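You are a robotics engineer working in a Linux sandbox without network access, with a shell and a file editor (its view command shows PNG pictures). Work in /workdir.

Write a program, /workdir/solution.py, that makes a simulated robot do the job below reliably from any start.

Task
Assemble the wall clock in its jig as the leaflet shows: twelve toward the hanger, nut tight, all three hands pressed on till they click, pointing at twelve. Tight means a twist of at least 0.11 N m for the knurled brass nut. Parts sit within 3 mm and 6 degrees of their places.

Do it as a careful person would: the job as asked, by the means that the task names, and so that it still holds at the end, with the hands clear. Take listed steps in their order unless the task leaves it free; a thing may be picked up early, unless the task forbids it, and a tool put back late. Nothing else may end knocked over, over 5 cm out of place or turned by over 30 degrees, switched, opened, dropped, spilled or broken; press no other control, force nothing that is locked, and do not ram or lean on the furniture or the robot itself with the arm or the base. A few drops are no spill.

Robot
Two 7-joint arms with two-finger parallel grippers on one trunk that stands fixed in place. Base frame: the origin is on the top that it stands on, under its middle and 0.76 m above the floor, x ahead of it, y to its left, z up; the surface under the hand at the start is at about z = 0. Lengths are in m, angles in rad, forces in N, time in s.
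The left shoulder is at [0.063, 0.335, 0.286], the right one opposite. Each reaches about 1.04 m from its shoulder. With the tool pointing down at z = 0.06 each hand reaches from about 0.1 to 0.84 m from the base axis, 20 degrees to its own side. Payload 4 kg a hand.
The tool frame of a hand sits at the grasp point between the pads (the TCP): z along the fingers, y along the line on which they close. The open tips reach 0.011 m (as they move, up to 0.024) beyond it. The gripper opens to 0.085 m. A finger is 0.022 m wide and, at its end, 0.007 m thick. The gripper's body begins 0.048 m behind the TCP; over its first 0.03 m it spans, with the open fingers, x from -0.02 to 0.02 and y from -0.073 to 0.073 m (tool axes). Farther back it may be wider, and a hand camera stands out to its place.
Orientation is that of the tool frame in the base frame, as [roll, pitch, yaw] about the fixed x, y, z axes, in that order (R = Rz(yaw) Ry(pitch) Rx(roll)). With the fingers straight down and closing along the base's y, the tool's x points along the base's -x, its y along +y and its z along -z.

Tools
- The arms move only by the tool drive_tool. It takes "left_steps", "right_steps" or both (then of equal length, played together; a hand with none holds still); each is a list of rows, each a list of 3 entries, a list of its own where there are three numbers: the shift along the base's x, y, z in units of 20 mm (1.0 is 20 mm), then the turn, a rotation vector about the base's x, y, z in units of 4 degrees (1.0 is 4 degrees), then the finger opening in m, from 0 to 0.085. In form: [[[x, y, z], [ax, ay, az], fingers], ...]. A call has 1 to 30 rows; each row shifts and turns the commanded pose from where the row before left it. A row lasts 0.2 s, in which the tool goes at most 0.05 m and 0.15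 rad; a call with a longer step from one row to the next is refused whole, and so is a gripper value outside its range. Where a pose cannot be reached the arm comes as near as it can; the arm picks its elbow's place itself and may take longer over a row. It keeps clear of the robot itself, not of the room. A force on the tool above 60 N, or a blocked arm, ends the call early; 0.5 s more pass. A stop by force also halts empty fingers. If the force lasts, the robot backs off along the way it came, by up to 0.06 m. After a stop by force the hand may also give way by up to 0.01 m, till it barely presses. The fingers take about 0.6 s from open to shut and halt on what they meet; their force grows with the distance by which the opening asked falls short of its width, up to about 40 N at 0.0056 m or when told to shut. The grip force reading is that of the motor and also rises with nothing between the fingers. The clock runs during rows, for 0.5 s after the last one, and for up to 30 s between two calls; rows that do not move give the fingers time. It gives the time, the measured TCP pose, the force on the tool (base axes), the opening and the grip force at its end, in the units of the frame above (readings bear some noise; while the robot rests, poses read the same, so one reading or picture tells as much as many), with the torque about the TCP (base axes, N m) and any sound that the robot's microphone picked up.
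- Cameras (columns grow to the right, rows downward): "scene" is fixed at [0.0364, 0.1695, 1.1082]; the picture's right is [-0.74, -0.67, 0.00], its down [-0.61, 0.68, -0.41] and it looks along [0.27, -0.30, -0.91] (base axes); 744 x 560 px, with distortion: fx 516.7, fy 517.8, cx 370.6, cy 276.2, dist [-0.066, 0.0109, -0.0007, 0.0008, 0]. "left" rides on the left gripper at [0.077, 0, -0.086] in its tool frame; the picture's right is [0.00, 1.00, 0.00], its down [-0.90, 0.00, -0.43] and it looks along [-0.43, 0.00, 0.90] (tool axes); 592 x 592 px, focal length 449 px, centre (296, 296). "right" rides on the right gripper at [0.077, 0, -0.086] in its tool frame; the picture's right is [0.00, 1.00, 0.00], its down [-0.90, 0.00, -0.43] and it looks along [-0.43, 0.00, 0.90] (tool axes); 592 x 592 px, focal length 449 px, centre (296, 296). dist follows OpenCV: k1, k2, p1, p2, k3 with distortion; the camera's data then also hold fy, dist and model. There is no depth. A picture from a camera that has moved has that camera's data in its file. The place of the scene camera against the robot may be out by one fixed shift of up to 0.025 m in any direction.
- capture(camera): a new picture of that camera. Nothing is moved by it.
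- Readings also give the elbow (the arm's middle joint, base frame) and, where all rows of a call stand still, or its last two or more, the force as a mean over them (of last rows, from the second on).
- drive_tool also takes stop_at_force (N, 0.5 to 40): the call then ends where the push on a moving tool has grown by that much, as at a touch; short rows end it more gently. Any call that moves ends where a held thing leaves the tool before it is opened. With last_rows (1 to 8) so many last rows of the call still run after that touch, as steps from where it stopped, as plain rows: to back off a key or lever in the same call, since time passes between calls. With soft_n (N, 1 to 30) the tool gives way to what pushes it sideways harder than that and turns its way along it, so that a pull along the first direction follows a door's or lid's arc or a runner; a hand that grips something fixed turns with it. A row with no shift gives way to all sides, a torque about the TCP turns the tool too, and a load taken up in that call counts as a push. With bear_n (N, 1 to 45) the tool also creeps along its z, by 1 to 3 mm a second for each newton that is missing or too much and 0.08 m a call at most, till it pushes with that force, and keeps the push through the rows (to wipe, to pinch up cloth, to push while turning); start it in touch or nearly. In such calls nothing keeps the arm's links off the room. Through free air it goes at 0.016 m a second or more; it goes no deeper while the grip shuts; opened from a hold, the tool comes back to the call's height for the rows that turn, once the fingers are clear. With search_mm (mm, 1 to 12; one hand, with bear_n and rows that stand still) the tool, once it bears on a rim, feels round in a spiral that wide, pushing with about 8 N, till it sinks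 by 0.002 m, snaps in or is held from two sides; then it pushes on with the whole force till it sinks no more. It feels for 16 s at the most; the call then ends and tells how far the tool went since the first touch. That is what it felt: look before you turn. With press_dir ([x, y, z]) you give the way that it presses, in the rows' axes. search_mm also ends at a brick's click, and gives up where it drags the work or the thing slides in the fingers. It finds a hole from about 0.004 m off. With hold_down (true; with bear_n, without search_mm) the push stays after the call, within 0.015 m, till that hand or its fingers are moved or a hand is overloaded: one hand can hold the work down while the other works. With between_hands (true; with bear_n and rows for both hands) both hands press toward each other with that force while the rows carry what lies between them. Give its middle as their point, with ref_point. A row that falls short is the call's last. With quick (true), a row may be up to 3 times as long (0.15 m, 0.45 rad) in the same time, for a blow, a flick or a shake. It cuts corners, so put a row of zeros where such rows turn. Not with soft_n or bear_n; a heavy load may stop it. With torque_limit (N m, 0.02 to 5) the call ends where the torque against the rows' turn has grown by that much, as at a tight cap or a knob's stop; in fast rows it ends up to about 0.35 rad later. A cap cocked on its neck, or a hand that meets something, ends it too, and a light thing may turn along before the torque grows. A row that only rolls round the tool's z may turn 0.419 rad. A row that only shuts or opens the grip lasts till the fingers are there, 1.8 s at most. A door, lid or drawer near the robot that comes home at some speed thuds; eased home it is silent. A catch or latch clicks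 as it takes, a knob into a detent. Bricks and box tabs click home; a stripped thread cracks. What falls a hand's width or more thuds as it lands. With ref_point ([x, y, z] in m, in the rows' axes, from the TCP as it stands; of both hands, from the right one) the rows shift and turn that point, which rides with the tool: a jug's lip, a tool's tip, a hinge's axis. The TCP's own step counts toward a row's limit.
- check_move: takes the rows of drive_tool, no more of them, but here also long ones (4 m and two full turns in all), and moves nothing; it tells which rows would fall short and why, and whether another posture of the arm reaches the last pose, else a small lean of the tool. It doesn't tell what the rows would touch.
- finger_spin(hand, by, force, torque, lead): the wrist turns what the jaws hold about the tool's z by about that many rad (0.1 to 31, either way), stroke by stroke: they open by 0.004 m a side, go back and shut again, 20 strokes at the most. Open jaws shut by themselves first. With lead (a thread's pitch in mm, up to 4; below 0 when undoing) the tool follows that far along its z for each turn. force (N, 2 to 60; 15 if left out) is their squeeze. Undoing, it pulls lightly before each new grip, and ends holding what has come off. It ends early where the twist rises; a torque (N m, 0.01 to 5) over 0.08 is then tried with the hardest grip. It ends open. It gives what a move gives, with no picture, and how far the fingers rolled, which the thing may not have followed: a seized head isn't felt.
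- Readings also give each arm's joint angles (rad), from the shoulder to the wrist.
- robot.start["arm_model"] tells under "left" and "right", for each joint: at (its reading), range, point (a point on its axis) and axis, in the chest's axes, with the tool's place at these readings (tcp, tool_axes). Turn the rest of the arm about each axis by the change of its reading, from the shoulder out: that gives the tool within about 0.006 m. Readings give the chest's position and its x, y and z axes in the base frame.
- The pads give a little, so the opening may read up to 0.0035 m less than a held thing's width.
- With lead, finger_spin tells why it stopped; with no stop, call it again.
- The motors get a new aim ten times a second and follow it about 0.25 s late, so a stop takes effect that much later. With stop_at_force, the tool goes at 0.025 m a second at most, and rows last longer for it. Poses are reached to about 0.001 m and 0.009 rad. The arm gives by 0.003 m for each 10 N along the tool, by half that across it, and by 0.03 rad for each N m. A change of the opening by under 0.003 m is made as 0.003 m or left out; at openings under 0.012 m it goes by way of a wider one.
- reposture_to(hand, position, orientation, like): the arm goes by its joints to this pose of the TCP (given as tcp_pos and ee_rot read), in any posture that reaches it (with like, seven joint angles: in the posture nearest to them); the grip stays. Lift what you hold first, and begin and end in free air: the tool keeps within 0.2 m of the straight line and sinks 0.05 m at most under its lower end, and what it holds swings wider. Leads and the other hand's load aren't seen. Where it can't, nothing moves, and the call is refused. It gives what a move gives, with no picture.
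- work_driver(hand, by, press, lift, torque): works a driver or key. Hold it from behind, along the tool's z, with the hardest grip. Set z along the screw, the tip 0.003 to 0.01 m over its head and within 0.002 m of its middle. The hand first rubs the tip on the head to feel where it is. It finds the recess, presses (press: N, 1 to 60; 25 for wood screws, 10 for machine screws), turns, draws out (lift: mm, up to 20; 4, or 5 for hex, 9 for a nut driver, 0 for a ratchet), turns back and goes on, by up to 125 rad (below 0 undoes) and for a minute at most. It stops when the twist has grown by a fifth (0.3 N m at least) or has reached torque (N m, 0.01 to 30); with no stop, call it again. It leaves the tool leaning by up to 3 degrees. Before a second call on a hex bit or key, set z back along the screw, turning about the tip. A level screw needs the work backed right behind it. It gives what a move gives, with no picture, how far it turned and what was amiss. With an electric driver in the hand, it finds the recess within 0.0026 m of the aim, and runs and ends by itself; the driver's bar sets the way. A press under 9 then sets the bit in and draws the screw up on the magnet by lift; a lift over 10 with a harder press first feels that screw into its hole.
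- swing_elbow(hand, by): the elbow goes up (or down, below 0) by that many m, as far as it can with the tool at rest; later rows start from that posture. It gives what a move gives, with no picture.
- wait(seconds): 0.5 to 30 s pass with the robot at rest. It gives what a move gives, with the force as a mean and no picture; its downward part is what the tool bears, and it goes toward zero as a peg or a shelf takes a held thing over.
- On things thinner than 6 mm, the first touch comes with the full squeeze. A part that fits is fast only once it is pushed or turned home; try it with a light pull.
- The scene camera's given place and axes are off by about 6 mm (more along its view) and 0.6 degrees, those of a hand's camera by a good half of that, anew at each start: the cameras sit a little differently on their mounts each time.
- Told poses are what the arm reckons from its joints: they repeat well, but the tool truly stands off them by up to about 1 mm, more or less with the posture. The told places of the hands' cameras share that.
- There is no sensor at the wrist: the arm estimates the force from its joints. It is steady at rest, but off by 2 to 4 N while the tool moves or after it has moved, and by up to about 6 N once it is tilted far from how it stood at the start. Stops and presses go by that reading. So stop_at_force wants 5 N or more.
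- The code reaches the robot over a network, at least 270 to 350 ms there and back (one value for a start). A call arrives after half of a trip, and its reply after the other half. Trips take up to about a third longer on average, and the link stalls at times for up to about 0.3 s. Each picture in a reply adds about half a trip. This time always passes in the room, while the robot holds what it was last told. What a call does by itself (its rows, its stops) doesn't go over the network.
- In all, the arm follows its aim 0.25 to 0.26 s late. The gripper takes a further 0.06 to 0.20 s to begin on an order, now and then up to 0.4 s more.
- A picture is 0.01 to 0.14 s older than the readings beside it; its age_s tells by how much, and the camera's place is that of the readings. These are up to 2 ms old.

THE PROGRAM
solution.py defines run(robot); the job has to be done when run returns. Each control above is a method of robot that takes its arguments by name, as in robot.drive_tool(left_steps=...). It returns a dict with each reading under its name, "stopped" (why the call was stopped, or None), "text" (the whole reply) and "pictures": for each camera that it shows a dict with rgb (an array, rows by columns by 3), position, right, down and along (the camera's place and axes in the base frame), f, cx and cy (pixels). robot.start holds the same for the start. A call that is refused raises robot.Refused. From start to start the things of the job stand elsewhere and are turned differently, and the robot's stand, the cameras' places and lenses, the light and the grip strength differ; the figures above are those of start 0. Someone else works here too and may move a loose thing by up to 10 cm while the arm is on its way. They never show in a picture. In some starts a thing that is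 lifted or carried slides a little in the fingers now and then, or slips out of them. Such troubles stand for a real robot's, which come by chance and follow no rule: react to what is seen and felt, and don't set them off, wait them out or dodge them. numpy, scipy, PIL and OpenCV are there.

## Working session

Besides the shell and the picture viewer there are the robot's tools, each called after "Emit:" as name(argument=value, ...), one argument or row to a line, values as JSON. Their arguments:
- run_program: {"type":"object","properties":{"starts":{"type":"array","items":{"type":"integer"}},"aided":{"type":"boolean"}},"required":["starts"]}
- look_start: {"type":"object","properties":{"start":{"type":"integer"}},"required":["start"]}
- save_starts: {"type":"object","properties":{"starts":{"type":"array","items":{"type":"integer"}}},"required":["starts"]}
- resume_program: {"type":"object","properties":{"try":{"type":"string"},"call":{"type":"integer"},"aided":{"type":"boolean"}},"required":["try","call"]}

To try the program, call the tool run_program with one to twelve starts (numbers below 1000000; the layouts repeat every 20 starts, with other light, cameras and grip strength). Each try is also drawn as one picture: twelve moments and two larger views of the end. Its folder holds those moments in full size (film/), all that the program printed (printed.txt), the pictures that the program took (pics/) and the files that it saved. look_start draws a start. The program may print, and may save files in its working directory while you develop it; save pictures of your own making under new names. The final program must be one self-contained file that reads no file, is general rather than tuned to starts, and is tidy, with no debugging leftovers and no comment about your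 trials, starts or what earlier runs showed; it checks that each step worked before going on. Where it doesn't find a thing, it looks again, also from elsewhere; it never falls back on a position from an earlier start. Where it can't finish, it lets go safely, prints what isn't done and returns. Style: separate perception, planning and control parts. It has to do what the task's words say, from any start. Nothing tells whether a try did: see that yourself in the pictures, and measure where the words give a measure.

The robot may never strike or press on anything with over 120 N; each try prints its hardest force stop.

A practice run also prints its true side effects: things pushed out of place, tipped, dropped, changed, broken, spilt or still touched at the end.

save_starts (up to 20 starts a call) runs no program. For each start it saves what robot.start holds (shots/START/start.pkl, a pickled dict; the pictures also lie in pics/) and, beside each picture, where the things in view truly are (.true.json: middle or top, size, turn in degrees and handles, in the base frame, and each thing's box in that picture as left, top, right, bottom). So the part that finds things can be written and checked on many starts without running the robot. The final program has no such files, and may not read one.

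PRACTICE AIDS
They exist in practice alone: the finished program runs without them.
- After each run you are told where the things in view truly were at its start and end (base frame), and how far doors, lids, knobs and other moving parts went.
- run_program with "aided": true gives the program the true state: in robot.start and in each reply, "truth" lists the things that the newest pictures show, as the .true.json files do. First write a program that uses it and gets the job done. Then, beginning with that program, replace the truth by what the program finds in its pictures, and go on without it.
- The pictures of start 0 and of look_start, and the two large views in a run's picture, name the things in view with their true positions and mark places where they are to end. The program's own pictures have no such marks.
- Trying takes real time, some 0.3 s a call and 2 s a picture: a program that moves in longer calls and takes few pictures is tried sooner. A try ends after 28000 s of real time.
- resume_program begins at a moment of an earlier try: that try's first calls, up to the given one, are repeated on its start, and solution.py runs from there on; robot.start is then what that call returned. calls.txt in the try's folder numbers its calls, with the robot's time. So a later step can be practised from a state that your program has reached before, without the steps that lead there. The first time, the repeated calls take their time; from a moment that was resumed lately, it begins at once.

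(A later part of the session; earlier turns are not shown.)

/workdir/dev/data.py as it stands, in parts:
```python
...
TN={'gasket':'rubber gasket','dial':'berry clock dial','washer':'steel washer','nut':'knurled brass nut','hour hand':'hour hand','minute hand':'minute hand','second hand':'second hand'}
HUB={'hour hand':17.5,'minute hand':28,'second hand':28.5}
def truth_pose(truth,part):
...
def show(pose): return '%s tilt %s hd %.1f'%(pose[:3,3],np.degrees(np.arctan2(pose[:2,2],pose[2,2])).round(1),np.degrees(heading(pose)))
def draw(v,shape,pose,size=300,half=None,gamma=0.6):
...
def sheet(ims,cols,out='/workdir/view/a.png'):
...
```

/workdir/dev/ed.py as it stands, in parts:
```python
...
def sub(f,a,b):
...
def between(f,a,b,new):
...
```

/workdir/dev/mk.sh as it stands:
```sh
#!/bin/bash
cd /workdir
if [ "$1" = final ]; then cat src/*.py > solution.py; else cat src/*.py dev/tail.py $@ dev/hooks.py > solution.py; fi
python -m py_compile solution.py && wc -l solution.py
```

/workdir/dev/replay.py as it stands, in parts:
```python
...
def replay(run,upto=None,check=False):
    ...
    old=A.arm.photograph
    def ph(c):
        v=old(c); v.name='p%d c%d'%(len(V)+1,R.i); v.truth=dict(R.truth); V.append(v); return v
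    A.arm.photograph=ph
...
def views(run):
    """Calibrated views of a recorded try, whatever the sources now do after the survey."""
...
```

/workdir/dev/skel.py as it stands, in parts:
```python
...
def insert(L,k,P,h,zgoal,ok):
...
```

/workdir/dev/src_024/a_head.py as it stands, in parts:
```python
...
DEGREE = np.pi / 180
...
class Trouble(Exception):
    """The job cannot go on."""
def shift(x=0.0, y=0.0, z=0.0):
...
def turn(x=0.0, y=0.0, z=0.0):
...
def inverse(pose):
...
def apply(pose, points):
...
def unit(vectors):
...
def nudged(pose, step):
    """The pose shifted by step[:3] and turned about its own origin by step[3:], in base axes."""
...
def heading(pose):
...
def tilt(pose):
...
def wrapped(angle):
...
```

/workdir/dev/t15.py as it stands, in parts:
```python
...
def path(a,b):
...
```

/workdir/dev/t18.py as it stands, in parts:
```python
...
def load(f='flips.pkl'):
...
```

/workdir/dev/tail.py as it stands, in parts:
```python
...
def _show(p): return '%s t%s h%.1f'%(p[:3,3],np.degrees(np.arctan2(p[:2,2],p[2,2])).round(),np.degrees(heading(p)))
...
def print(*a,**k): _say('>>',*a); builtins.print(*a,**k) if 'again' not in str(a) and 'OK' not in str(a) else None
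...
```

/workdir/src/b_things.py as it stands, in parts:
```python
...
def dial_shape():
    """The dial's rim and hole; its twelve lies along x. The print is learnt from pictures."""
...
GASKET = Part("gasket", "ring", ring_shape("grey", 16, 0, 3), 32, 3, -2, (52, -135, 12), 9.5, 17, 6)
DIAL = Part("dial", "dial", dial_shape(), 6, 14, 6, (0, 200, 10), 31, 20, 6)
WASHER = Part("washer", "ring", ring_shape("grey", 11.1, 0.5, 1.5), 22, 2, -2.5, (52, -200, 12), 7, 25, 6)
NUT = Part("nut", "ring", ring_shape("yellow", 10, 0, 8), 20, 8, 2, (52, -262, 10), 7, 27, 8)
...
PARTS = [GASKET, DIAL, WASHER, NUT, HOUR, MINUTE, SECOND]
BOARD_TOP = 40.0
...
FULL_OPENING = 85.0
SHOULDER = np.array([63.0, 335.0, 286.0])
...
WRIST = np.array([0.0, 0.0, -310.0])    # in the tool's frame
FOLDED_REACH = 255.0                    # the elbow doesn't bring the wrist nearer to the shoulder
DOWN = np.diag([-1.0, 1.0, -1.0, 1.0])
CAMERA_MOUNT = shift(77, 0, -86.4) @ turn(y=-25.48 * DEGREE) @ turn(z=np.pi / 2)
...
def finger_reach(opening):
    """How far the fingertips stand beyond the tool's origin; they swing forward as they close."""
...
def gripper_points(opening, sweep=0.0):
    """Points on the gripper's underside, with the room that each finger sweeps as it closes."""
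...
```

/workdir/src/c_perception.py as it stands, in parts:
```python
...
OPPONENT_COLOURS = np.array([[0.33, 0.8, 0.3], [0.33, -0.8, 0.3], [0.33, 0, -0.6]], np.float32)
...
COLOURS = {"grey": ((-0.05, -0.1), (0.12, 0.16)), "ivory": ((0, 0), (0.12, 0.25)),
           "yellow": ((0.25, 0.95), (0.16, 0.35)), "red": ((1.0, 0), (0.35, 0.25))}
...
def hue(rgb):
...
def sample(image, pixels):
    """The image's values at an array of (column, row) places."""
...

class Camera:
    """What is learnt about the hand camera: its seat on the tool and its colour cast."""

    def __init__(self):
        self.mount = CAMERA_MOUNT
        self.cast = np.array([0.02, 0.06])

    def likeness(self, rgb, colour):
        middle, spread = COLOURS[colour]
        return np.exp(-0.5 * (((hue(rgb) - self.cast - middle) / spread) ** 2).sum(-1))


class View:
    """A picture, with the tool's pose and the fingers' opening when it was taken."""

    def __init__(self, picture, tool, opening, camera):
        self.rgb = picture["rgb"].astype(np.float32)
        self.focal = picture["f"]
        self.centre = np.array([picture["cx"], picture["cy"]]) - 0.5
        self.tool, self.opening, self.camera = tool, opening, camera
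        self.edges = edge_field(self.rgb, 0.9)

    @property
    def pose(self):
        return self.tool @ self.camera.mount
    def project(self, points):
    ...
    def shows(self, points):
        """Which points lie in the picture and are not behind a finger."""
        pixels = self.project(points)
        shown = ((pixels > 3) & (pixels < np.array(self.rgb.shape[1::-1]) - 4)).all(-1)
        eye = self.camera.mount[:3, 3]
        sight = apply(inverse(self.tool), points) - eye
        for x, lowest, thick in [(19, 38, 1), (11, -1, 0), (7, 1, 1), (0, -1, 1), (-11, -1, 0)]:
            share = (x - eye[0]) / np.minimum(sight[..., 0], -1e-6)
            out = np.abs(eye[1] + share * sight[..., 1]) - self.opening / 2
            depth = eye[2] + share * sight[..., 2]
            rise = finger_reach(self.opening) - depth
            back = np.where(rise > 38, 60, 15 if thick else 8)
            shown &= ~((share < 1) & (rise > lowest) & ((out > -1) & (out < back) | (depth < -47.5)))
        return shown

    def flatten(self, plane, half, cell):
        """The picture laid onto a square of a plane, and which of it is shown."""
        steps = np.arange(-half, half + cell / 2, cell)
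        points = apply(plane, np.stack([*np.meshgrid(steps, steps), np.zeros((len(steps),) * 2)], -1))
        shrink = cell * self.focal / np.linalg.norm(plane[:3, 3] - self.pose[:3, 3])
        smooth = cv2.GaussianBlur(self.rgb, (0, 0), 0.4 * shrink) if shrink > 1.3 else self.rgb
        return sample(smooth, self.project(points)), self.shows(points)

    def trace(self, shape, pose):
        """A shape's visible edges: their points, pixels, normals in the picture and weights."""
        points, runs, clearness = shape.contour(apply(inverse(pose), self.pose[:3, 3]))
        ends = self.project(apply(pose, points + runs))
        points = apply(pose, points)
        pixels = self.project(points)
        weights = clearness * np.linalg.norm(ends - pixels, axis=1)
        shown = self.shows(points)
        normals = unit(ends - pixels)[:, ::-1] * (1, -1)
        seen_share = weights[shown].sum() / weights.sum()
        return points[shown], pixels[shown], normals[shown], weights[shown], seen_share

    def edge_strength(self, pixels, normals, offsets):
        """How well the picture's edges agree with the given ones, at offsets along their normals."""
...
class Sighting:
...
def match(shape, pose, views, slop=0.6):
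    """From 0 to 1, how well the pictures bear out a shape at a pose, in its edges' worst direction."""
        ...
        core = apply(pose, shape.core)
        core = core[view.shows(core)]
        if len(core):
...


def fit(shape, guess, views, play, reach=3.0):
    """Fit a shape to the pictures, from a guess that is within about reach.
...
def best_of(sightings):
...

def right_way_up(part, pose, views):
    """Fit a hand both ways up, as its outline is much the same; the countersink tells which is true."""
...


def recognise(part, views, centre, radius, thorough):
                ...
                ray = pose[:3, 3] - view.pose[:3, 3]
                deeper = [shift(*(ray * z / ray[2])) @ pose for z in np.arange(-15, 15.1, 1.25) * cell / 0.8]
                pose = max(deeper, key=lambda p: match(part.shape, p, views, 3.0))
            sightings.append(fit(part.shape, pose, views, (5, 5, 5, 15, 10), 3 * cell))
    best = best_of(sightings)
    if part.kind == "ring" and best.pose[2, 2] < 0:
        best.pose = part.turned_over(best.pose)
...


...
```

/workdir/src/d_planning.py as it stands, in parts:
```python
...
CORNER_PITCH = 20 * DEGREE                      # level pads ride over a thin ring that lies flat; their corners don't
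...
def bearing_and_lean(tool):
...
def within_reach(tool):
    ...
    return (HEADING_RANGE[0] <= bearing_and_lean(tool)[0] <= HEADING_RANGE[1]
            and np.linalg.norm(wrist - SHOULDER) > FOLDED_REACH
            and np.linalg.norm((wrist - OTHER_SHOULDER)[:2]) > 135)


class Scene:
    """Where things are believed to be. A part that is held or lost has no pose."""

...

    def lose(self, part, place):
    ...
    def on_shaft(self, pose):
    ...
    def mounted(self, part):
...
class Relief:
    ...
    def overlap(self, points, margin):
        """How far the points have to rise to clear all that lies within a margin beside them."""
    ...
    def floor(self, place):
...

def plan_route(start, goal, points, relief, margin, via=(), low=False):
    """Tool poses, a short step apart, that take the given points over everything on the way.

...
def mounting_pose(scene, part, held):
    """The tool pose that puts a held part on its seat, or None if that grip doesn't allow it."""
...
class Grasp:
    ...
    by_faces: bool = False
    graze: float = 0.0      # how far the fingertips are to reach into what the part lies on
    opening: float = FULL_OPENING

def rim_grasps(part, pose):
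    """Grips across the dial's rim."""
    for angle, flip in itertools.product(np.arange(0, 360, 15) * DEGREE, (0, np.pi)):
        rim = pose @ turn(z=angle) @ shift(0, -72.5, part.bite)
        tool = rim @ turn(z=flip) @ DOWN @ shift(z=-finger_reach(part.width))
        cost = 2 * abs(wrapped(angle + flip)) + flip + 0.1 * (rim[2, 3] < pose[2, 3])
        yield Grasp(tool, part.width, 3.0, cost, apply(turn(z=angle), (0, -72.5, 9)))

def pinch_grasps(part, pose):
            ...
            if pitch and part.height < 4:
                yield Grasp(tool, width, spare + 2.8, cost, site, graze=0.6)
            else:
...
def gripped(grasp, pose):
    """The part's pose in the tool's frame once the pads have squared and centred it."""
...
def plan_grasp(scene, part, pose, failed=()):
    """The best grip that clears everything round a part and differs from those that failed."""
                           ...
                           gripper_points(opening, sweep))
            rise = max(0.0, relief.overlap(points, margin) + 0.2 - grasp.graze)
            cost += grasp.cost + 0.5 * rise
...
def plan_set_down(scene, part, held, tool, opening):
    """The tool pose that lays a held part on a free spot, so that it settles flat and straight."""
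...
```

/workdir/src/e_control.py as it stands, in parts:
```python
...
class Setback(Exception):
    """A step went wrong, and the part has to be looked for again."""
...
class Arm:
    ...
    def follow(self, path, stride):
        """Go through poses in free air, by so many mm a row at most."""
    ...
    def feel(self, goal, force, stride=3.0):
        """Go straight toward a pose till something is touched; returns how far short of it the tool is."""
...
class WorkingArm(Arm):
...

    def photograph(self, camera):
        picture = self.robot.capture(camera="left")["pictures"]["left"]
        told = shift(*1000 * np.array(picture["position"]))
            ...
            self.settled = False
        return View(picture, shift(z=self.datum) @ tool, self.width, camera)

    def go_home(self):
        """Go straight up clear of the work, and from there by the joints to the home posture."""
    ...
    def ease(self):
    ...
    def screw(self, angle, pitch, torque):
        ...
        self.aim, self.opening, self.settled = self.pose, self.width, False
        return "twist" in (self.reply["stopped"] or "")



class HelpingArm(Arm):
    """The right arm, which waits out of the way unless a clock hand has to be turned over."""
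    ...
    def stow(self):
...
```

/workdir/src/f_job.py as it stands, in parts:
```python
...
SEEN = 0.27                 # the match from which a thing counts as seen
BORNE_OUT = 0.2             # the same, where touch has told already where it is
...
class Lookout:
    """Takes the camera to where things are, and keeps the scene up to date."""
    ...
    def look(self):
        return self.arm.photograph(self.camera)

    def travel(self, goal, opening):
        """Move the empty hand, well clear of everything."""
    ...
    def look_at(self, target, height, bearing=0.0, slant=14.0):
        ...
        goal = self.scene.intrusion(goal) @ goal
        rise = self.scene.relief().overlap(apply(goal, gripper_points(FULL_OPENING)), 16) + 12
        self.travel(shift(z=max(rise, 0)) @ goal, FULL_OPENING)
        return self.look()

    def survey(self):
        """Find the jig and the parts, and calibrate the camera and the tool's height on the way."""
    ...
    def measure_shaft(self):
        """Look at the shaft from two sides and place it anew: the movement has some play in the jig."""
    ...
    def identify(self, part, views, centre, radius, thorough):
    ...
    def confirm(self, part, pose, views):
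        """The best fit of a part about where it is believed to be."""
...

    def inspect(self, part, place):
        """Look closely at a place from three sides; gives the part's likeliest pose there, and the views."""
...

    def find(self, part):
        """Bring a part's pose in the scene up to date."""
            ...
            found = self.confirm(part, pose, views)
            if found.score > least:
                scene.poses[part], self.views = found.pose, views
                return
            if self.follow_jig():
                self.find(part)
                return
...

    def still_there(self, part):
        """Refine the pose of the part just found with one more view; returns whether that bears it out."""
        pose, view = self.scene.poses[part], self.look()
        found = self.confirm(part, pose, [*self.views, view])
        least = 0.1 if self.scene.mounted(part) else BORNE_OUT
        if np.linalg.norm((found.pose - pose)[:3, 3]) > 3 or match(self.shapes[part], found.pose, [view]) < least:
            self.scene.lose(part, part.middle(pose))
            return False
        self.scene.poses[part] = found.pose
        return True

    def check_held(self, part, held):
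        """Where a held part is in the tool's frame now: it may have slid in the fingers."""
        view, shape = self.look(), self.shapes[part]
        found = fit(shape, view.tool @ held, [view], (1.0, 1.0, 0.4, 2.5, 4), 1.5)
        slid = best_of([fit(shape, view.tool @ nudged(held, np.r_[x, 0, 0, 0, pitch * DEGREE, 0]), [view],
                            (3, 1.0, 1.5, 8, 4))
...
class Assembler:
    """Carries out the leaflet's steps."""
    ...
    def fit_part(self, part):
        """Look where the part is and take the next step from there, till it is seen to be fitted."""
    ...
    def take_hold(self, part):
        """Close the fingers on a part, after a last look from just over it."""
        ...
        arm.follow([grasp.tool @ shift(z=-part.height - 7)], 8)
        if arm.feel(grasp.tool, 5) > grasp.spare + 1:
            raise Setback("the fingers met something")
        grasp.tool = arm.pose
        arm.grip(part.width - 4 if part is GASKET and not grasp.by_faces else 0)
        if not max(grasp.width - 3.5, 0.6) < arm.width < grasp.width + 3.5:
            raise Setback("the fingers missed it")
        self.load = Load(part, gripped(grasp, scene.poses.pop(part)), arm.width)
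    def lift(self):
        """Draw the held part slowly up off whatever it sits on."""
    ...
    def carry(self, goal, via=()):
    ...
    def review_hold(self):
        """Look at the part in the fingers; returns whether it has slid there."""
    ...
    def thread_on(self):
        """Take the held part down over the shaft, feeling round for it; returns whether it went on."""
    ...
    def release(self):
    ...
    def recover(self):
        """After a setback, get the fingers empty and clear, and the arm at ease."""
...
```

```bash
cd /workdir; cat dev/ed.py; rm -rf dev/src_031; cp -r src dev/src_031; python - <<'E'
import sys; sys.path.insert(0,'dev')
from ed import *
sub(C,'''    """A picture, with the tool's pose and the fingers' opening when it was taken."""

    def __init__(self, picture, tool, opening, camera):
''','''    """A picture, with the tool's pose, the fingers' opening and the dial's pose when it was taken."""

    def __init__(self, picture, tool, opening, camera, dial=None):
''')
sub(C,'''        self.tool, self.opening, self.camera = tool, opening, camera
''','''        self.tool, self.opening, self.camera, self.dial = tool, opening, camera, dial
''')
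sub(C,'''        """Which points lie in the picture and are not behind a finger."""
''','''        """Which points lie in the picture and are not behind a finger or the dial."""
''')
sub(C,'''        eye = self.camera.mount[:3, 3]
        sight = apply(inverse(self.tool), points) - eye
''','''        if self.dial is not None:
            shown &= ~behind_dial(self.dial, self.pose[:3, 3], points)
        eye = self.camera.mount[:3, 3]
        sight = apply(inverse(self.tool), points) - eye
''')
sub(C,'''class Camera:
''','''def behind_dial(dial, eye, points):
    """Which points the dial hides from an eye above it."""
    eye, points = apply(inverse(dial), eye), apply(inverse(dial), points)
    hidden = False
    for z in (0, 13):
        crossings = eye[:2] + (points - eye)[..., :2] * (z - eye[2]) / np.minimum(points[..., 2:] - eye[2], -1)
        hidden |= np.linalg.norm(crossings, axis=-1) < 75.5
    return hidden & (points[..., 2] < -5)


class Camera:
''')
E
cat > dev/t22.py <<'E'
from data import *
import time
from multiprocessing import Pool
R=pickle.load(open('/workdir/dev/insp.pkl','rb'))
def setup(r,screen=True):
    part=next(p for p in PARTS if p.name==r['name']); c=Camera(); c.mount,c.cast=r['mount'],r['cast']
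    sc=Scene(r['movement']); sc.board=r['board']; d=r['truth'].get(TN['dial']); dial=None
    if d and part is not DIAL:
        dial=truth_pose(r['truth'],DIAL)
        if np.linalg.norm((dial-sc.movement)[:2,3])<5: dial=shift(*sc.movement[:2,3],60)@turn(z=heading(dial))
        sc.poses[DIAL]=dial
    V=[View(p,t,w,c,dial if screen else None) for p,t,w in r['pics']]
    L=Lookout(None); L.camera=c; L.scene=sc
    if r['edges'] is not None: s=dial_shape(); s.edges=r['edges']; L.shapes[DIAL]=s
    return part,V,L
def err(r,part,pose):
    t=r['truth'][TN[part.name]]; mid=apply(pose,(HUB.get(part.name,0),0,{'dial':7,'washer':1,'second hand':4.2}.get(part.name,part.height/2)))
    e=mid-np.array(t['centre'])*1000; tl=np.degrees(tilt(pose)); tt=t['tilt']
    if part.kind=='ring': tl,tt=min(tl,180-tl),min(tt,180-tt)
    return e,tl-tt
def good(r,part,pose):
    e,t=err(r,part,pose); return np.linalg.norm(e[:2])<3.5 and abs(e[2])<2.5 and abs(t)<(7 if part is not DIAL else 3)
def line(i,r,part,f):
    e,t=err(r,part,f.pose); d=np.linalg.norm(r['place'][:2]-np.array(r['truth'][TN[part.name]]['centre'][:2])*1000)
    return '%2d %s p%d %-11s d%3.0f old %.2f new %.2f %s e%s t%.0f (true t%s z%.0f)'%(i,r['run'][1:3]+r['run'][9:],r['k'],part.name,d,r['score'],f.score,'ok ' if good(r,part,f.pose) else 'BAD',e,t,r['truth'][TN[part.name]]['tilt'],r['truth'][TN[part.name]]['centre'][2]*1000)
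def one(i):
    r=R[i]; part,V,L=setup(r)
    f=L.identify(part,V,r['place'],45 if part.kind=='hand' else 20,True)
    return f.pose,f.score
if __name__=='__main__':
    with Pool(2) as p: out=p.map(one,range(len(R)),1)
    pickle.dump(out,open('/workdir/dev/raw.pkl','wb'))
    for i,(pose,s) in enumerate(out):
        part=next(p for p in PARTS if p.name==R[i]['name']); f=Sighting(pose,s)
        if s<0.36 or not good(R[i],part,pose): print(line(i,R[i],part,f))
E
cd dev; OMP_NUM_THREADS=1 OPENBLAS_NUM_THREADS=1 python t22.py > t22.out 2>&1; cat t22.out
```

```text
B,C,P,K,J=['/workdir/src/%s.py'%n for n in ('b_things','c_perception','d_planning','e_control','f_job')]
def sub(f,a,b):
    s=open(f).read(); assert s.count(a)==1,(f,a,s.count(a)); open(f,'w').write(s.replace(a,b))
def between(f,a,b,new):
    s=open(f).read(); i=s.index(a); j=s.index(b,i) if b else len(s); open(f,'w').write(s[:i]+new+s[j:])
Still running in the background as job /tmp/bash_jobs.1000/2c4737fbf714 (pid 7242).
```

```bash
cd /workdir/dev; cat t22.out
```

```text
 1 22202 p71 second hand d 24 old 0.35 new 0.04 BAD e[ 42.8  -5.4 -23.6] t38 (true t5 z72)
 7 30402 p97 second hand d 42 old 0.35 new 0.40 BAD e[ -9.3  24.7 -45.5] t-136 (true t157 z79)
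11 30408 p60 hour hand   d125 old 0.12 new 0.20 BAD e[ 10.8 126.9 -18.3] t-130 (true t165 z73)
14 30408 p79 hour hand   d 49 old 0.11 new 0.31 ok  e[-0.1  1.7  0.4] t1 (true t90 z47)
27 31501 p33 gasket      d  3 old 0.36 new 0.36 ok  e[-0.9  0.7 -0.4] t-0 (true t127 z71)
35 31502 p67 second hand d  4 old 0.52 new 0.36 BAD e[  1.5   2.9 -10.8] t-140 (true t143 z62)
46 31505 p32 hour hand   d  6 old 0.24 new 0.35 ok  e[ 0.6  1.5 -0.6] t-1 (true t180 z43)
47 31505 p36 hour hand   d 79 old 0.12 new 0.05 BAD e[-85.1 123.3 -11.9] t-90 (true t180 z43)
48 31505 p41 hour hand   d145 old 0.16 new 0.32 BAD e[ -2.4 161.5  -8. ] t-176 (true t180 z43)
52 31505 p92 second hand d  3 old 0.59 new 0.10 BAD e[ 36.1  -2.7 -28.4] t-77 (true t175 z72)
53 31505 p109 second hand d  4 old 0.25 new 0.09 BAD e[ 45.4 -21.4 -53.6] t82 (true t6 z91)
54 31505 p112 second hand d 34 old 0.09 new 0.02 BAD e[ 44.4 -33.1 -51.2] t48 (true t6 z91)
55 31505 p116 second hand d 20 old 0.13 new 0.08 BAD e[ 16.5  73.4 -32.5] t26 (true t6 z91)
56 31505 p119 second hand d 19 old 0.16 new 0.02 BAD e[ 55.9 -56.1 -39.6] t59 (true t6 z91)
59 31506 p63 second hand d  4 old 0.27 new 0.09 BAD e[ 37.6  -3.2 -28. ] t-85 (true t177 z68)
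60 31506 p69 second hand d  8 old 0.31 new 0.31 ok  e[1.4 0.  0.7] t2 (true t0 z44)
61 31506 p76 second hand d  8 old 0.26 new 0.32 ok  e[1.1 0.4 0.3] t0 (true t0 z44)
62 31506 p87 second hand d 16 old 0.30 new 0.30 ok  e[0.9 0.3 0.6] t1 (true t0 z44)
76 31509 p27 gasket      d 42 old 0.12 new 0.18 BAD e[ 43.7   5.6 -16.4] t82 (true t0 z59)
85 31513 p20 gasket      d 31 old 0.08 new 0.18 BAD e[-31.3   9.4  -6.5] t86 (true t0 z59)
86 31513 p23 gasket      d  3 old 0.34 new 0.34 ok  e[ 0.4 -1.6 -0. ] t5 (true t0 z59)
87 31513 p37 dial        d 22 old 0.17 new 0.29 BAD e[ 1.1 -0.8  0.2] t9 (true t26 z39)
```

```bash
cd /workdir; python - <<'E'
import sys; sys.path.insert(0,'dev')
from ed import *
sub(C,'''        """Which points lie in the picture and are not behind a finger or the dial."""
''','''        """Which points lie in the picture and are not behind a finger."""
''')
sub(C,'''        if self.dial is not None:
            shown &= ~behind_dial(self.dial, self.pose[:3, 3], points)
''','')
between(C,'def behind_dial','class Camera:','')
sub(C,'''    def flatten(self, plane, half, cell):
''','''    def sees(self, points):
        """Which points are shown and not hidden under the dial either."""
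        seen = self.shows(points)
        if self.dial is not None:
            eye, points = apply(inverse(self.dial), self.pose[:3, 3]), apply(inverse(self.dial), points)
            for z in (0, 13):
                crossings = eye[:2] + (points - eye)[:, :2] * (z - eye[2]) / np.minimum(points[:, 2:] - eye[2], -1)
                seen &= (np.hypot(*crossings.T) > 75.5) | (points[:, 2] > -5)
        return seen

    def flatten(self, plane, half, cell):
''')
sub(C,'''        shown = self.shows(points)
        normals''','''        shown = self.sees(points)
        normals''')
sub(C,'core = core[view.shows(core)]','core = core[view.sees(core)]')
sub(C,'''def right_way_up(''','''def polish(shape, sighting, views, size):
    """Fit again from all round a sighting, as long as that finds a better match."""
    steps = np.diag([size, size, size, 8 * DEGREE, 8 * DEGREE, 4 * DEGREE])
    for _ in range(4):
        rival = best_of([fit(shape, nudged(sighting.pose, step), views, (5, 5, 5, 15, 10), size)
                         for step in (*steps, *-steps)])
        if rival.score < sighting.score + 0.02:
            break
        sighting = rival
    return sighting


def right_way_up(''')
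sub(C,'''    best = best_of(sightings)
    if part.kind == "ring"''','''    best = polish(part.shape, best_of(sightings), views, 3 * cell) if thorough else best_of(sightings)
    if part.kind == "ring"''')
E
cd dev; cat > t23.py <<'E'
from t22 import *
ids=[int(a) for a in sys.argv[1:]]
if __name__=='__main__':
    with Pool(2) as p: out=p.map(one,ids,1)
    for i,(pose,s) in zip(ids,out): print(line(i,R[i],next(p for p in PARTS if p.name==R[i]['name']),Sighting(pose,s)))
E
OMP_NUM_THREADS=1 OPENBLAS_NUM_THREADS=1 python t23.py 1 7 11 14 35 46 47 48 52 53 54 55 59 60 61 76 85 86 87
```

```text
 1 22202 p71 second hand d 24 old 0.35 new 0.18 BAD e[  9.4   5.3 -10.4] t21 (true t5 z72)
 7 30402 p97 second hand d 42 old 0.35 new 0.35 BAD e[-0.  -0.4 -6.8] t-141 (true t157 z79)
11 30408 p60 hour hand   d125 old 0.12 new 0.20 BAD e[ 10.8 126.9 -18.3] t-130 (true t165 z73)
14 30408 p79 hour hand   d 49 old 0.11 new 0.19 BAD e[-20.7 -35.   -1.4] t3 (true t90 z47)
35 31502 p67 second hand d  4 old 0.52 new 0.52 ok  e[-0.2 -1.2  1.8] t-1 (true t143 z62)
46 31505 p32 hour hand   d  6 old 0.24 new 0.35 ok  e[ 0.6  1.5 -0.6] t-1 (true t180 z43)
47 31505 p36 hour hand   d 79 old 0.12 new 0.20 BAD e[-58.1  64.9  12.2] t-22 (true t180 z43)
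48 31505 p41 hour hand   d145 old 0.16 new 0.24 BAD e[ 19.7 142.8  17.2] t-19 (true t180 z43)
52 31505 p92 second hand d  3 old 0.59 new 0.59 ok  e[0.1 1.4 0.6] t-2 (true t175 z72)
53 31505 p109 second hand d  4 old 0.25 new 0.47 ok  e[ 0.6  2.  -1.1] t-1 (true t6 z91)
54 31505 p112 second hand d 34 old 0.09 new 0.19 BAD e[ 19.5   1.  -24.5] t83 (true t6 z91)
55 31505 p116 second hand d 20 old 0.13 new 0.49 ok  e[ 0.7  1.8 -0.6] t-2 (true t6 z91)
59 31506 p63 second hand d  4 old 0.27 new 0.54 ok  e[1.3 0.1 0.8] t1 (true t177 z68)
60 31506 p69 second hand d  8 old 0.31 new 0.31 ok  e[1.4 0.  0.7] t2 (true t0 z44)
61 31506 p76 second hand d  8 old 0.26 new 0.32 ok  e[1.1 0.4 0.3] t0 (true t0 z44)
76 31509 p27 gasket      d 42 old 0.12 new 0.18 BAD e[ 43.7   5.6 -16.4] t82 (true t0 z59)
85 31513 p20 gasket      d 31 old 0.08 new 0.21 BAD e[-28.8   8.9  -5.7] t80 (true t0 z59)
86 31513 p23 gasket      d  3 old 0.34 new 0.34 ok  e[ 0.4 -1.6 -0. ] t5 (true t0 z59)
87 31513 p37 dial        d 22 old 0.17 new 0.70 ok  e[ 0.7 -0.8  0.1] t-0 (true t26 z39)
```

```bash
cd /workdir/dev; cat > t24.py <<'E'
from t22 import *
raw=pickle.load(open('raw.pkl','rb')); ims=[]
for i in (60,61,46,27,86):
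    r=R[i]; part,V,L=setup(r); pose=raw[i][0]
    for v in V:
        core=apply(pose,part.shape.core); core=core[v.sees(core)]; px=sample(v.rgb,v.project(core))
        pts,p,n,w,sh=v.trace(part.shape,pose); sup=v.edge_strength(p,n,np.linspace(-.6,.6,5)).max(1)
        ch=cv2.GaussianBlur(v.rgb@OPPONENT_COLOURS,(0,0),0.9); pw=(np.abs(cv2.Sobel(ch,-1,1,0)+1j*cv2.Sobel(ch,-1,0,1))**2).sum(2)
        print(i,part.name,'m %.2f'%match(part.shape,pose,[v]),'like %.2f'%v.camera.likeness(px,part.shape.colour).mean(),'hue',(np.median(hue(px),0)-v.camera.cast)*100,'sup %.2f'%(sup@w/w.sum()),'grain %.0f'%(6*np.median(pw)+30),'edge pw %.0f'%np.median(sample(pw.astype(np.float32),p)))
        if i in (60,46): ims.append(draw(v,part.shape,pose,400))
sheet(ims,3)
E
python t24.py
```

```text
60 second hand m 0.50 like 0.89 hue [100.5  -2.7] sup 0.74 grain 594 edge pw 21186
60 second hand m 0.15 like 0.93 hue [100.3  -2.1] sup 0.71 grain 591 edge pw 21283
60 second hand m 0.28 like 0.64 hue [131.6   1.9] sup 0.76 grain 628 edge pw 17545
61 second hand m 0.36 like 0.92 hue [99.8 -2.4] sup 0.76 grain 594 edge pw 22154
61 second hand m 0.27 like 0.92 hue [105.   -2.5] sup 0.75 grain 592 edge pw 25464
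61 second hand m 0.33 like 0.66 hue [131.8   1.9] sup 0.78 grain 628 edge pw 22663
46 hour hand m 0.31 like 0.83 hue [-0.1 -5.7] sup 0.39 grain 270 edge pw 866
46 hour hand m 0.35 like 0.65 hue [ 2.7 -1.5] sup 0.38 grain 276 edge pw 1342
46 hour hand m 0.38 like 0.77 hue [ 1.5 -3. ] sup 0.40 grain 300 edge pw 489
27 gasket m 0.26 like 0.80 hue [-0.5 -1.4] sup 0.40 grain 242 edge pw 1317
27 gasket m 0.49 like 0.82 hue [-0.6 -2.1] sup 0.57 grain 269 edge pw 5400
27 gasket m 0.31 like 0.78 hue [-0.2 -1. ] sup 0.39 grain 244 edge pw 689
86 gasket m 0.35 like 0.94 hue [-2.9 -6.5] sup 0.40 grain 319 edge pw 1020
86 gasket m 0.38 like 0.95 hue [-2.7 -6.2] sup 0.44 grain 335 edge pw 1939
86 gasket m 0.30 like 0.94 hue [-2.9 -6.3] sup 0.35 grain 315 edge pw 543
```

View /workdir/view/a.png

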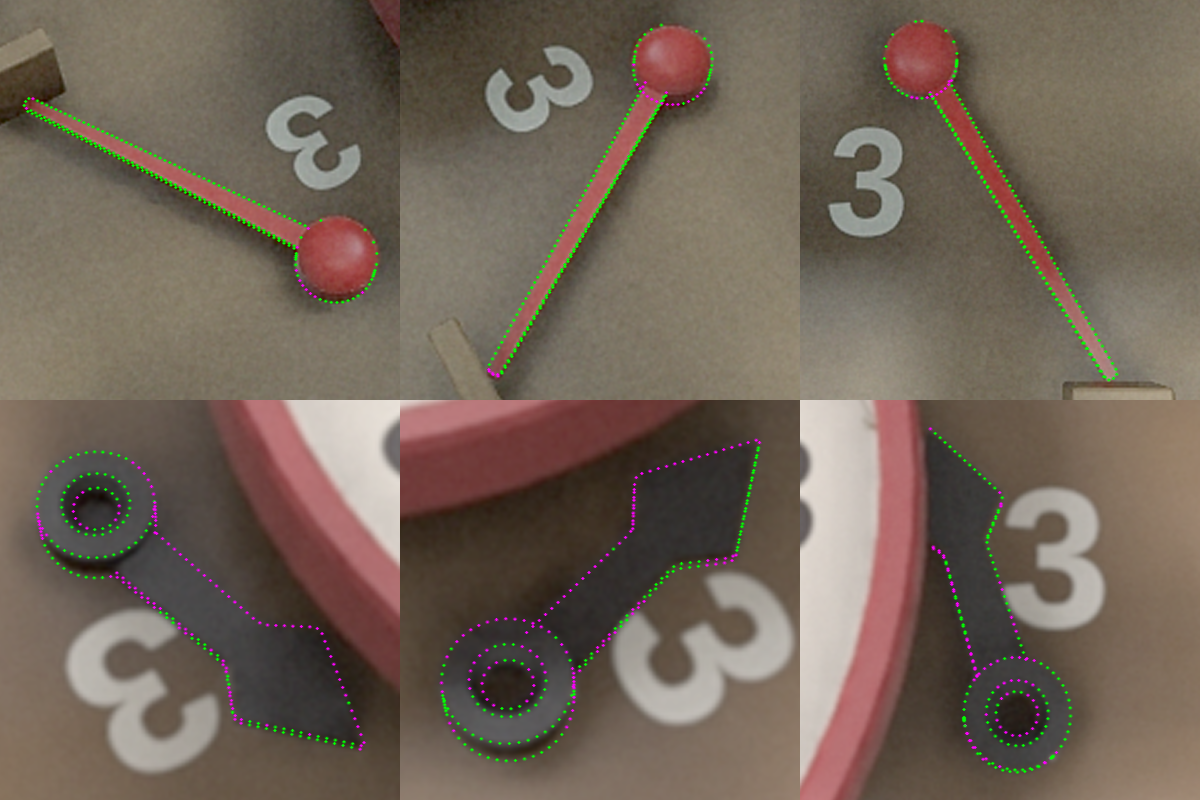

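```bash
cd /workdir/dev; cat > t25.py <<'E'
from replay import *
A,get=views('031_start507'); ims=[]
pose=shift(272.6,22.3,40)
for k in (90,91,96):
    v=get(k); print(match(NUT.shape,pose,[v]),v.trace(NUT.shape,pose)[-1]); ims.append(draw(v,NUT.shape,pose,400,half=90))
    core=apply(pose,NUT.shape.core); print(np.median(hue(sample(v.rgb,v.project(core))),0)*100, np.median(sample(v.rgb,v.project(core)),0))
sheet(ims,3)
E
python t25.py
```

```text
0.4193469535499509 1.0
[ 28.3 109.1] [82.2 60.8 16.3]
0.13008993954678594 1.0
[ 0.  20.9] [255.  254.7 194. ]
0.15942217944421963 1.0
[ 0.8 23. ] [254.8 252.5 199.5]
```

View /workdir/view/a.png

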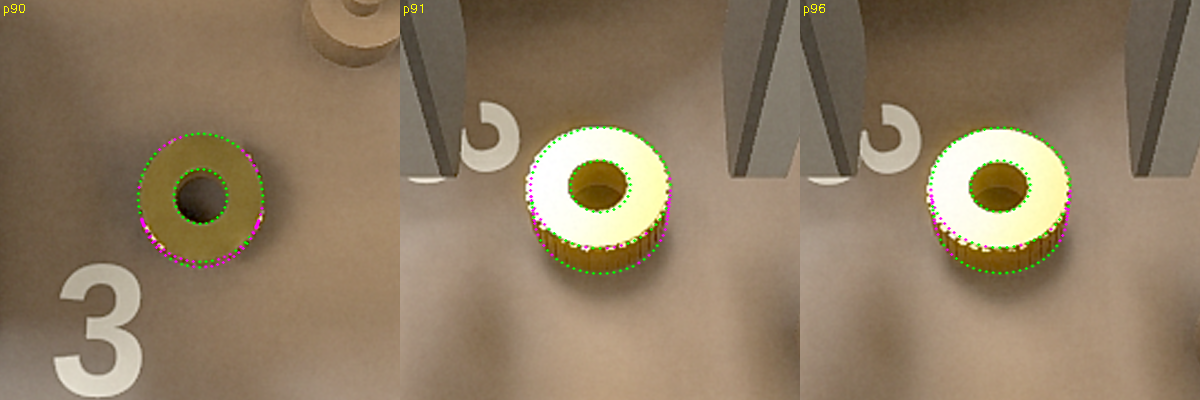

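```bash
cd /workdir; for d in runs/028* runs/030* runs/031*; do s=$(basename $d); dev/p.sh $s 1 900 150 | grep "washer" | grep "DROP\|>>\|grasp" | head -7 | sed "s/^/${s:9} /" | cut -c1-140; done | grep -v "^500"
```

```text
501 [363 c173 p56] DROP washer 4/22 from [324.6 -37.9 48.7] TRUE [325. -56.] z40 h0 t0
501 [363 c173 p56] >> washer: it left the fingers; trying again
501 [388 c184 p60] grasp washer (([324. , -55.7, 65. ]), ([ 0., 0., -20.]), 'cost 3.8 open 36 spare 1.8', ([0., 0., 1.]), False)
501 [446 c214 p68] >> OK washer
503 [409 c192 p57] DROP washer 9/22 from [276.1 -32.1 82.3] TRUE [275. -41.] z40 h0 t0
503 [409 c192 p57] >> washer: it left the fingers; trying again
503 [433 c203 p61] grasp washer (([275.2, -41.4, 64.9]), ([100. , 19.7, 3.5]), 'cost 4.3 open 36 spare 2.0', ([0., 0., 1.]), False)
503 [447 c208 p62] >> washer: the fingers missed it; trying again
503 [455 c213 p63] grasp washer (([275.6, -39.9, 63.2]), ([110., 0., -0.]), 'cost 1.4 open 36 spare 0.7', ([0., 0., 1.]), )
503 [466 c218 p64] >> washer: the fingers missed it; trying again
503 [474 c223 p65] grasp washer (([274.1, -41.2, 63.2]), ([130., 0., -0.]), 'cost 1.9 open 36 spare 0.2', ([0., 0., 1.]), )
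507 [512 c232 p67] DROP washer 13/22 from [265.9 63.9 83.7] TRUE [271. 46.] z40 h7 t0
507 [512 c232 p67] >> washer: it left the fingers; trying again
507 [536 c243 p71] grasp washer (([269.7, 42.3, 63.4]), ([100., 0., -0.]), 'cost 2.2 open 36 spare 0.7', ([0., 0., 1.]), )
507 [549 c248 p72] >> washer: the fingers missed it; trying again
507 [558 c253 p73] grasp washer None
507 [577 c258 p73] >> washer: it had to be drawn into the open; trying again
507 [599 c268 p77] grasp washer (([273.5, 27.9, 65.1]), ([80. , 19.7, -3.5]), 'cost 4.2 open 36 spare 1.7', ([0., 0., 1.]), False)
508 [257 c132 p43] DROP washer 3/22 from [273.9 -48.1 52.9] TRUE [274. -48.] z40 h-1 t0
508 [257 c132 p43] >> washer: it left the fingers; trying again
508 [282 c143 p47] grasp washer (([272.6, -46.4, 65. ]), ([ 0., 0., -20.]), 'cost 3.8 open 36 spare 1.9', ([0., 0., 1.]), False)
508 [323 c161 p52] >> OK washer
509 [302 c142 p48] DROP washer 16/22 from [262.3 97.9 101.7] TRUE [263. 96.] z65 h1 t0
509 [302 c142 p48] >> washer: it left the fingers; trying again
509 [326 c153 p52] grasp washer (([263.2, 97.6, 90.9]), ([90., 20., -0.]), 'cost 4.1 open 36 spare 2.1', ([0., 0., 1.]), False)
509 [364 c171 p57] >> OK washer
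510 [216 c111 p37] DROP washer 6/22 from [327.4 -64.9 49.7] TRUE [326. -86.] z40 h0 t0
510 [216 c111 p37] >> washer: it left the fingers; trying again
510 [242 c122 p41] grasp washer (([327.6, -86.9, 65.1]), ([ 0., 0., -20.]), 'cost 3.8 open 36 spare 1.8', ([0., 0., 1.]), False)
510 [278 c140 p46] >> OK washer
```

```bash
cd /workdir; python - <<'E'
import sys; sys.path.insert(0,'dev')
from ed import *
# glare
sub(C,'''        middle, spread = COLOURS[colour]
        return np.exp(-0.5 * (((hue(rgb) - self.cast - middle) / spread) ** 2).sum(-1))
''','''        """From 0 to 1, how like a colour the pixels are; where they glare, that can't be told."""
        middle, spread = COLOURS[colour]
        likeness = np.exp(-0.5 * (((hue(rgb) - self.cast - middle) / spread) ** 2).sum(-1))
        return np.maximum(likeness, 0.4 * (rgb.max(-1) > 245))
''')
sub(C,'np.arange(-15, 15.1, 1.25) * cell / 0.8]','np.arange(-24, 25, 1.5) * cell]')
sub(K,'''    def photograph(self, camera):
''','''    def photograph(self, camera, dial):
''')
sub(K,'return View(picture, shift(z=self.datum) @ tool, self.width, camera)','return View(picture, shift(z=self.datum) @ tool, self.width, camera, dial)')
sub(K,'''        return "twist" in (self.reply["stopped"] or "")



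''','''        return "twist" in (self.reply["stopped"] or "")


''')
sub(J,'''        return self.arm.photograph(self.camera)
''','''        return self.arm.photograph(self.camera, self.scene and self.scene.poses.get(DIAL))
''')
sub(B,'''FOLDED_REACH = 255.0                    # the elbow doesn't bring the wrist nearer to the shoulder
''','''WRIST_REACH = (255.0, 725.0)            # from the shoulder, with the elbow folded and stretched
''')
sub(P,'and np.linalg.norm(wrist - SHOULDER) > FOLDED_REACH','and WRIST_REACH[0] < np.linalg.norm(wrist - SHOULDER) < WRIST_REACH[1]')
sub(J,'''        rise = self.scene.relief().overlap(apply(goal, gripper_points(FULL_OPENING)), 16) + 12
        self.travel(shift(z=max(rise, 0)) @ goal, FULL_OPENING)
''','''        rise = self.scene.relief().overlap(apply(goal, gripper_points(FULL_OPENING)), 16) + 12
        self.travel(drawn_within_reach(shift(z=max(rise, 0)) @ goal), FULL_OPENING)
''')
sub(P,'''class Scene:
''','''def drawn_within_reach(tool):
    """The tool moved toward the shoulder, at its height, till the arm needn't stretch for it."""
    while np.linalg.norm(apply(tool, WRIST) - SHOULDER) > WRIST_REACH[1]:
        tool = shift(*5 * unit(SHOULDER - tool[:3, 3])[:2]) @ tool
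    return tool


class Scene:
''')
sub(P,'''    for angle, flip in itertools.product(np.arange(0, 360, 15) * DEGREE, (0, np.pi)):
        rim = pose @ turn(z=angle) @ shift(0, -72.5, part.bite)
        tool = rim @ turn(z=flip) @ DOWN @ shift(z=-finger_reach(part.width))
        cost = 2 * abs(wrapped(angle + flip)) + flip + 0.1 * (rim[2, 3] < pose[2, 3])
''','''    pitches = (0, -CORNER_PITCH, CORNER_PITCH)
    for angle, flip, pitch in itertools.product(np.arange(0, 360, 15) * DEGREE, (0, np.pi), pitches):
        rim = pose @ turn(z=angle) @ shift(0, -72.5, part.bite + 11 * abs(pitch))
        tool = rim @ turn(z=flip) @ turn(y=pitch) @ DOWN @ shift(z=-finger_reach(part.width))
        cost = 2 * abs(wrapped(angle + flip)) + flip + 0.1 * (rim[2, 3] < pose[2, 3]) + 20 * abs(pitch)
''')
# touch for thin rings
sub(P,'''    graze: float = 0.0      # how far the fingertips are to reach into what the part lies on
''','''    by_touch: bool = False  # the fingertips are to slide on what the part lies on
''')
sub(P,'yield Grasp(tool, width, spare + 2.8, cost, site, graze=0.6)','yield Grasp(tool, width, spare + 3.4, cost, site, by_touch=True)')
sub(P,'relief.overlap(points, margin) + 0.2 - grasp.graze)','relief.overlap(points, margin) + 0.2)')
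sub(J,'''        if arm.feel(grasp.tool, 5) > grasp.spare + 1:
            raise Setback("the fingers met something")
        grasp.tool = arm.pose
''','''        if arm.feel(grasp.tool, 5) > grasp.spare + 1:
            raise Setback("the fingers met something")
        grasp.tool = arm.pose
        if grasp.by_touch:
            arm.feel(shift(z=-8) @ arm.aim, 5, 1.0)
''')
between(J,'    def inspect(self, part, place):','    def find(self, part):','''    def rested(self, part, found):
        """A sighting of a loose part, set onto what is under it; one that is far off that is less likely."""
        if self.scene.on_shaft(found.pose):
            return found
        sinkage = self.scene.relief(without=part).sinkage(part, found.pose)
        return Sighting(shift(z=sinkage * (abs(sinkage) < 3)) @ found.pose, found.score * (1 if abs(sinkage) < 5 else 0.7))

    def inspect(self, part, place):
        """Look closely at a place from three sides; gives the part's likeliest pose there, and the views."""
        height = 260 if part is DIAL else 170
        views = [self.look_at(place, height, *stance) for stance in [(150, 24), (60, 24), (0, 9)]]
        return self.rested(part, self.identify(part, views, place, 45 if part.kind == "hand" else 20, True)), views

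    def candidates(self, part, near, least):
        """Sightings that may be the part, from round a place and then from further and further off."""
        scene = self.scene
        spots = apply(scene.board, [(x, y, 10) for x in (0, -120, 100) for y in range(-300, 301, 150)])
        spots = sorted(spots, key=lambda spot: np.linalg.norm(spot - near))
        for bearing, spot in [(0, near), (90, near), (170, near), *itertools.product([0], spots)]:
            self.arm.ease()
            view = self.look_at((*spot[:2], BOARD_TOP + 10), 330 if part is DIAL else 260, bearing)
            sightings = [self.identify(part, [view], centre, radius, False)
                         for centre, radius in search_areas(scene, part, spot, bearing * DEGREE)]
            sightings.sort(key=lambda sighting: -sighting.score)
            yield from (sighting for sighting in sightings[:2] if sighting.score > least)

    def search(self, part):
        """Look for a lost part; gives it, and the views that show it."""
        tried, findings = [], []
        for candidate in self.candidates(part, self.scene.last_seen[part], BORNE_OUT):
            place = part.middle(candidate.pose)
            if all(np.linalg.norm((place - other)[:2]) > 15 for other in tried):
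                tried.append(place)
                findings.append(self.inspect(part, place))
                if findings[-1][0].score > SEEN or len(tried) == 10:
                    break
        found, views = max(findings, key=lambda finding: finding[0].score, default=(best_of([]), []))
        if found.score < BORNE_OUT:
            raise Trouble(f"the {part.name} was not found")
        return found, views

''')
sub(J,'''            if found.score > least:
                scene.poses[part], self.views = found.pose, views
                return
''','''            if found.score > least:
                found = self.rested(part, found) if part in scene.last_seen else found
                scene.poses[part], self.views = found.pose, views
                return
''')
between(J,'    def still_there(self, part):','    def check_held','''    def still_there(self, part):
        """Refine the pose of the part just found with one more view; returns whether that bears it out.

        Where the part has been found again just where it was missed, it is the view that is poor.
        """
        scene = self.scene
        pose, view = scene.poses[part], self.look()
        found = self.confirm(part, pose, [*self.views, view])
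        least = 0.1 if scene.mounted(part) else BORNE_OUT
        if np.linalg.norm((found.pose - pose)[:3, 3]) < 3 and match(self.shapes[part], found.pose, [view]) > least:
            scene.poses[part] = found.pose
        elif np.linalg.norm(part.middle(pose) - scene.last_seen.get(part, np.inf)) > 2:
            scene.lose(part, part.middle(pose))
        return part in scene.poses

''')
sub(P,'''def plan_route(''','''def search_areas(scene, part, spot, bearing):
    """The squares round a spot in which to look for a part: middles, at its likely height, and half widths."""
    relief, areas = scene.relief(without=part), []
    for x, y in [(0, 0)] if part is DIAL else itertools.product((-45, 45), (-90, 0, 90)):
        centre = apply(turn(z=bearing), (x, y, 0)) + spot
        centre[2] = BOARD_TOP + 10 if relief.floor(centre) > BOARD_TOP - 1 else 10
        areas.append((centre, 110 if part is DIAL else 50))
    if part is not DIAL and DIAL in scene.poses and np.linalg.norm(scene.poses[DIAL][:3, 3] - spot) < 170:
        areas.append((apply(scene.poses[DIAL], (0, 0, 8)), 70))
    return areas


def plan_route(''')
E
cat dev/x_common.py | head -40; sed -i 's/def ph(c):/def ph(c,d):/; s/v=old(c);/v=old(c,d);/' dev/replay.py
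cat > dev/x_washer.py <<'E'

def _lab(s):
    rng=np.random.default_rng(int(abs(s.arm.robot.start['left_tcp_pos'][0])*1e5))
    s.helper.stow(); s.arm.go_home(); s.eyes.survey()
    s.fit_part(GASKET); s.fit_part(DIAL)
    part=WASHER; s.eyes.find(part); s.take_hold(part); s.lift(); s.review_hold()
    for i in range(5):
        r=rng.uniform(25,57) if i!=2 else 0; a=rng.uniform(-170,-10)*DEGREE
        spot=apply(s.scene.movement,(r*np.cos(a),r*np.sin(a),28.5)) if r else apply(s.scene.board,(rng.uniform(-10,20),rng.uniform(-220,-110),3.5))
        b=bearing_and_lean(s.arm.aim@inverse(s.load.held)@inverse(s.arm.aim)@s.arm.aim@s.load.held)[0]
        goal=shift(*spot)@turn(z=heading(s.arm.aim@s.load.held))@inverse(s.load.held)
        goal=shift(z=max(0,s.scene.relief().overlap(apply(goal,gripper_points(36)),2)+1))@goal
        s.carry(shift(z=10)@goal); s.arm.follow([goal],5); s.release(); s.scene.lose(part,spot)
        print('LAID r %.0f'%r)
        for k in range(6):
            try:
                s.arm.ease(); s.eyes.find(part); s.take_hold(part); s.lift(); s.failed_grasps.clear(); s.review_hold(); print('GOT after',k,_show(s.load.held)); break
            except Setback as e: print('again',e); s.recover()
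        else: print('NEVER'); break
    if s.load: s.thread_on(); s.release()
    s.eyes.measure_shaft()
    s.done=PARTS
Assembler.assemble=_lab
_LIMIT=[750,900]
E
dev/mk.sh dev/x_washer.py; cd dev; python - <<'E'
from t22 import *
r=R[87]; part,V,L=setup(r); f=L.identify(part,V,r['place'],20,True); L.scene.poses.update({p:L.scene.board@shift(*p.peg) for p in PARTS[2:]})
g=plan_grasp(L.scene,part,f.pose); print(show(f.pose),g and (g.tool[:3,3],np.degrees(np.hstack(bearing_and_lean(g.tool))),g.cost,g.opening,g.spare), g and mounting_pose(L.scene,part,gripped(g,f.pose)))
E
```

```text
class Lab(Assembler):
    """Experiments from the truth, with no survey."""
    def setup(s,home=True):
        if home: s.helper.stow(); s.arm.go_home()
        s.eyes.look(); t=_TRUTH['clock work board']; s.eyes.scene=Scene(shift(t['centre'][0]*1000,t['centre'][1]*1000-1.7,40))
        s.scene.poses={p:s.scene.board@shift(*p.peg) for p in PARTS}
    def true(s,part):
        s.eyes.look(); t=_TRUTH[_TN[part.name]]; a=np.radians(t['yaw']+90); c=np.array(t['centre'][:2])*1000-_HUB.get(part.name,0)*np.array([np.cos(a),np.sin(a)])
        return shift(c[0],c[1]-1.7,t['foot_top_z'][0]*1000)@turn(z=a)
    def st(s): return 'p%s w%.1f f%.0f F%s'%(s.arm.pose[:3,3],s.arm.width,s.arm.reply['left_finger_force'],s.arm.reply['left_force'])
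1947 solution.py
[410.7  52.2  32.8] tilt [25.7 -0.1] hd -40.9 None None
```

```bash
cd /workdir; python - <<'E'
import sys; sys.path.insert(0,'dev')
from ed import *
sub(P,'''    pitches = (0, -CORNER_PITCH, CORNER_PITCH)
''','''    pitches = np.array([0, -15, 15, -30, 30]) * DEGREE
''')
E
dev/mk.sh dev/x_washer.py; cd dev; python - <<'E'
from t22 import *
r=R[87]; part,V,L=setup(r); f=L.identify(part,V,r['place'],20,True); L.scene.poses.update({p:L.scene.board@shift(*p.peg) for p in PARTS[2:]})
import time; t=time.time()
g=plan_grasp(L.scene,part,f.pose); print(time.time()-t,show(f.pose),g and (g.tool[:3,3],np.degrees(np.hstack(bearing_and_lean(g.tool))),g.cost,g.opening,g.spare), g and mounting_pose(L.scene,part,gripped(g,f.pose)))
if g: print(show(gripped(g,f.pose))); q=plan_set_down(L.scene,part,gripped(g,f.pose),g.tool,14); print(q is not None and show(q@gripped(g,f.pose)))
E
```

```text
1947 solution.py
0.163041353225708 [410.7  52.2  32.8] tilt [25.7 -0.1] hd -40.9 (array([389.3, -10. ,  78.9]), array([-20.5, -11.2,  -2.3]), np.float64(18.995574287564274), 20, 3.0) None
[ 5.9 72.5 34. ] tilt [-150. -180.] hd -162.8
[332.7  87.7  76.5] tilt [28.5 11.2] hd 2.8
```

```bash
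cd /workdir; python - <<'E'
import sys; sys.path.insert(0,'dev')
from ed import *
between(P,'def mounting_pose(','@dataclass\nclass Grasp','''def mounting_pose(scene, part, held):
    """The tool pose that puts a held part on its seat, or None if that grip doesn't allow it.

    A ring may be turned in any way, and so may the dial if need be: it is straightened later.
    """
    seat = scene.seat(part)
    tool = seat @ inverse(held)
    bearing, lean = bearing_and_lean(tool)
    askew = np.linalg.norm(lean) > (15 if part.kind == "hand" else 33) * DEGREE
    if askew or part.kind == "hand" and abs(held[0, 3]) > 11:
        return None
    turned = [seat @ turn(z=way * DEGREE - bearing) @ inverse(held) for way in range(0, 181, 30)]
    tools = {"hand": [tool], "dial": [tool, *turned], "ring": turned}[part.kind]
    return next(filter(scene.has_room_for, tools), None)


''')
E
dev/mk.sh dev/x_washer.py
```

```text
1949 solution.py
```

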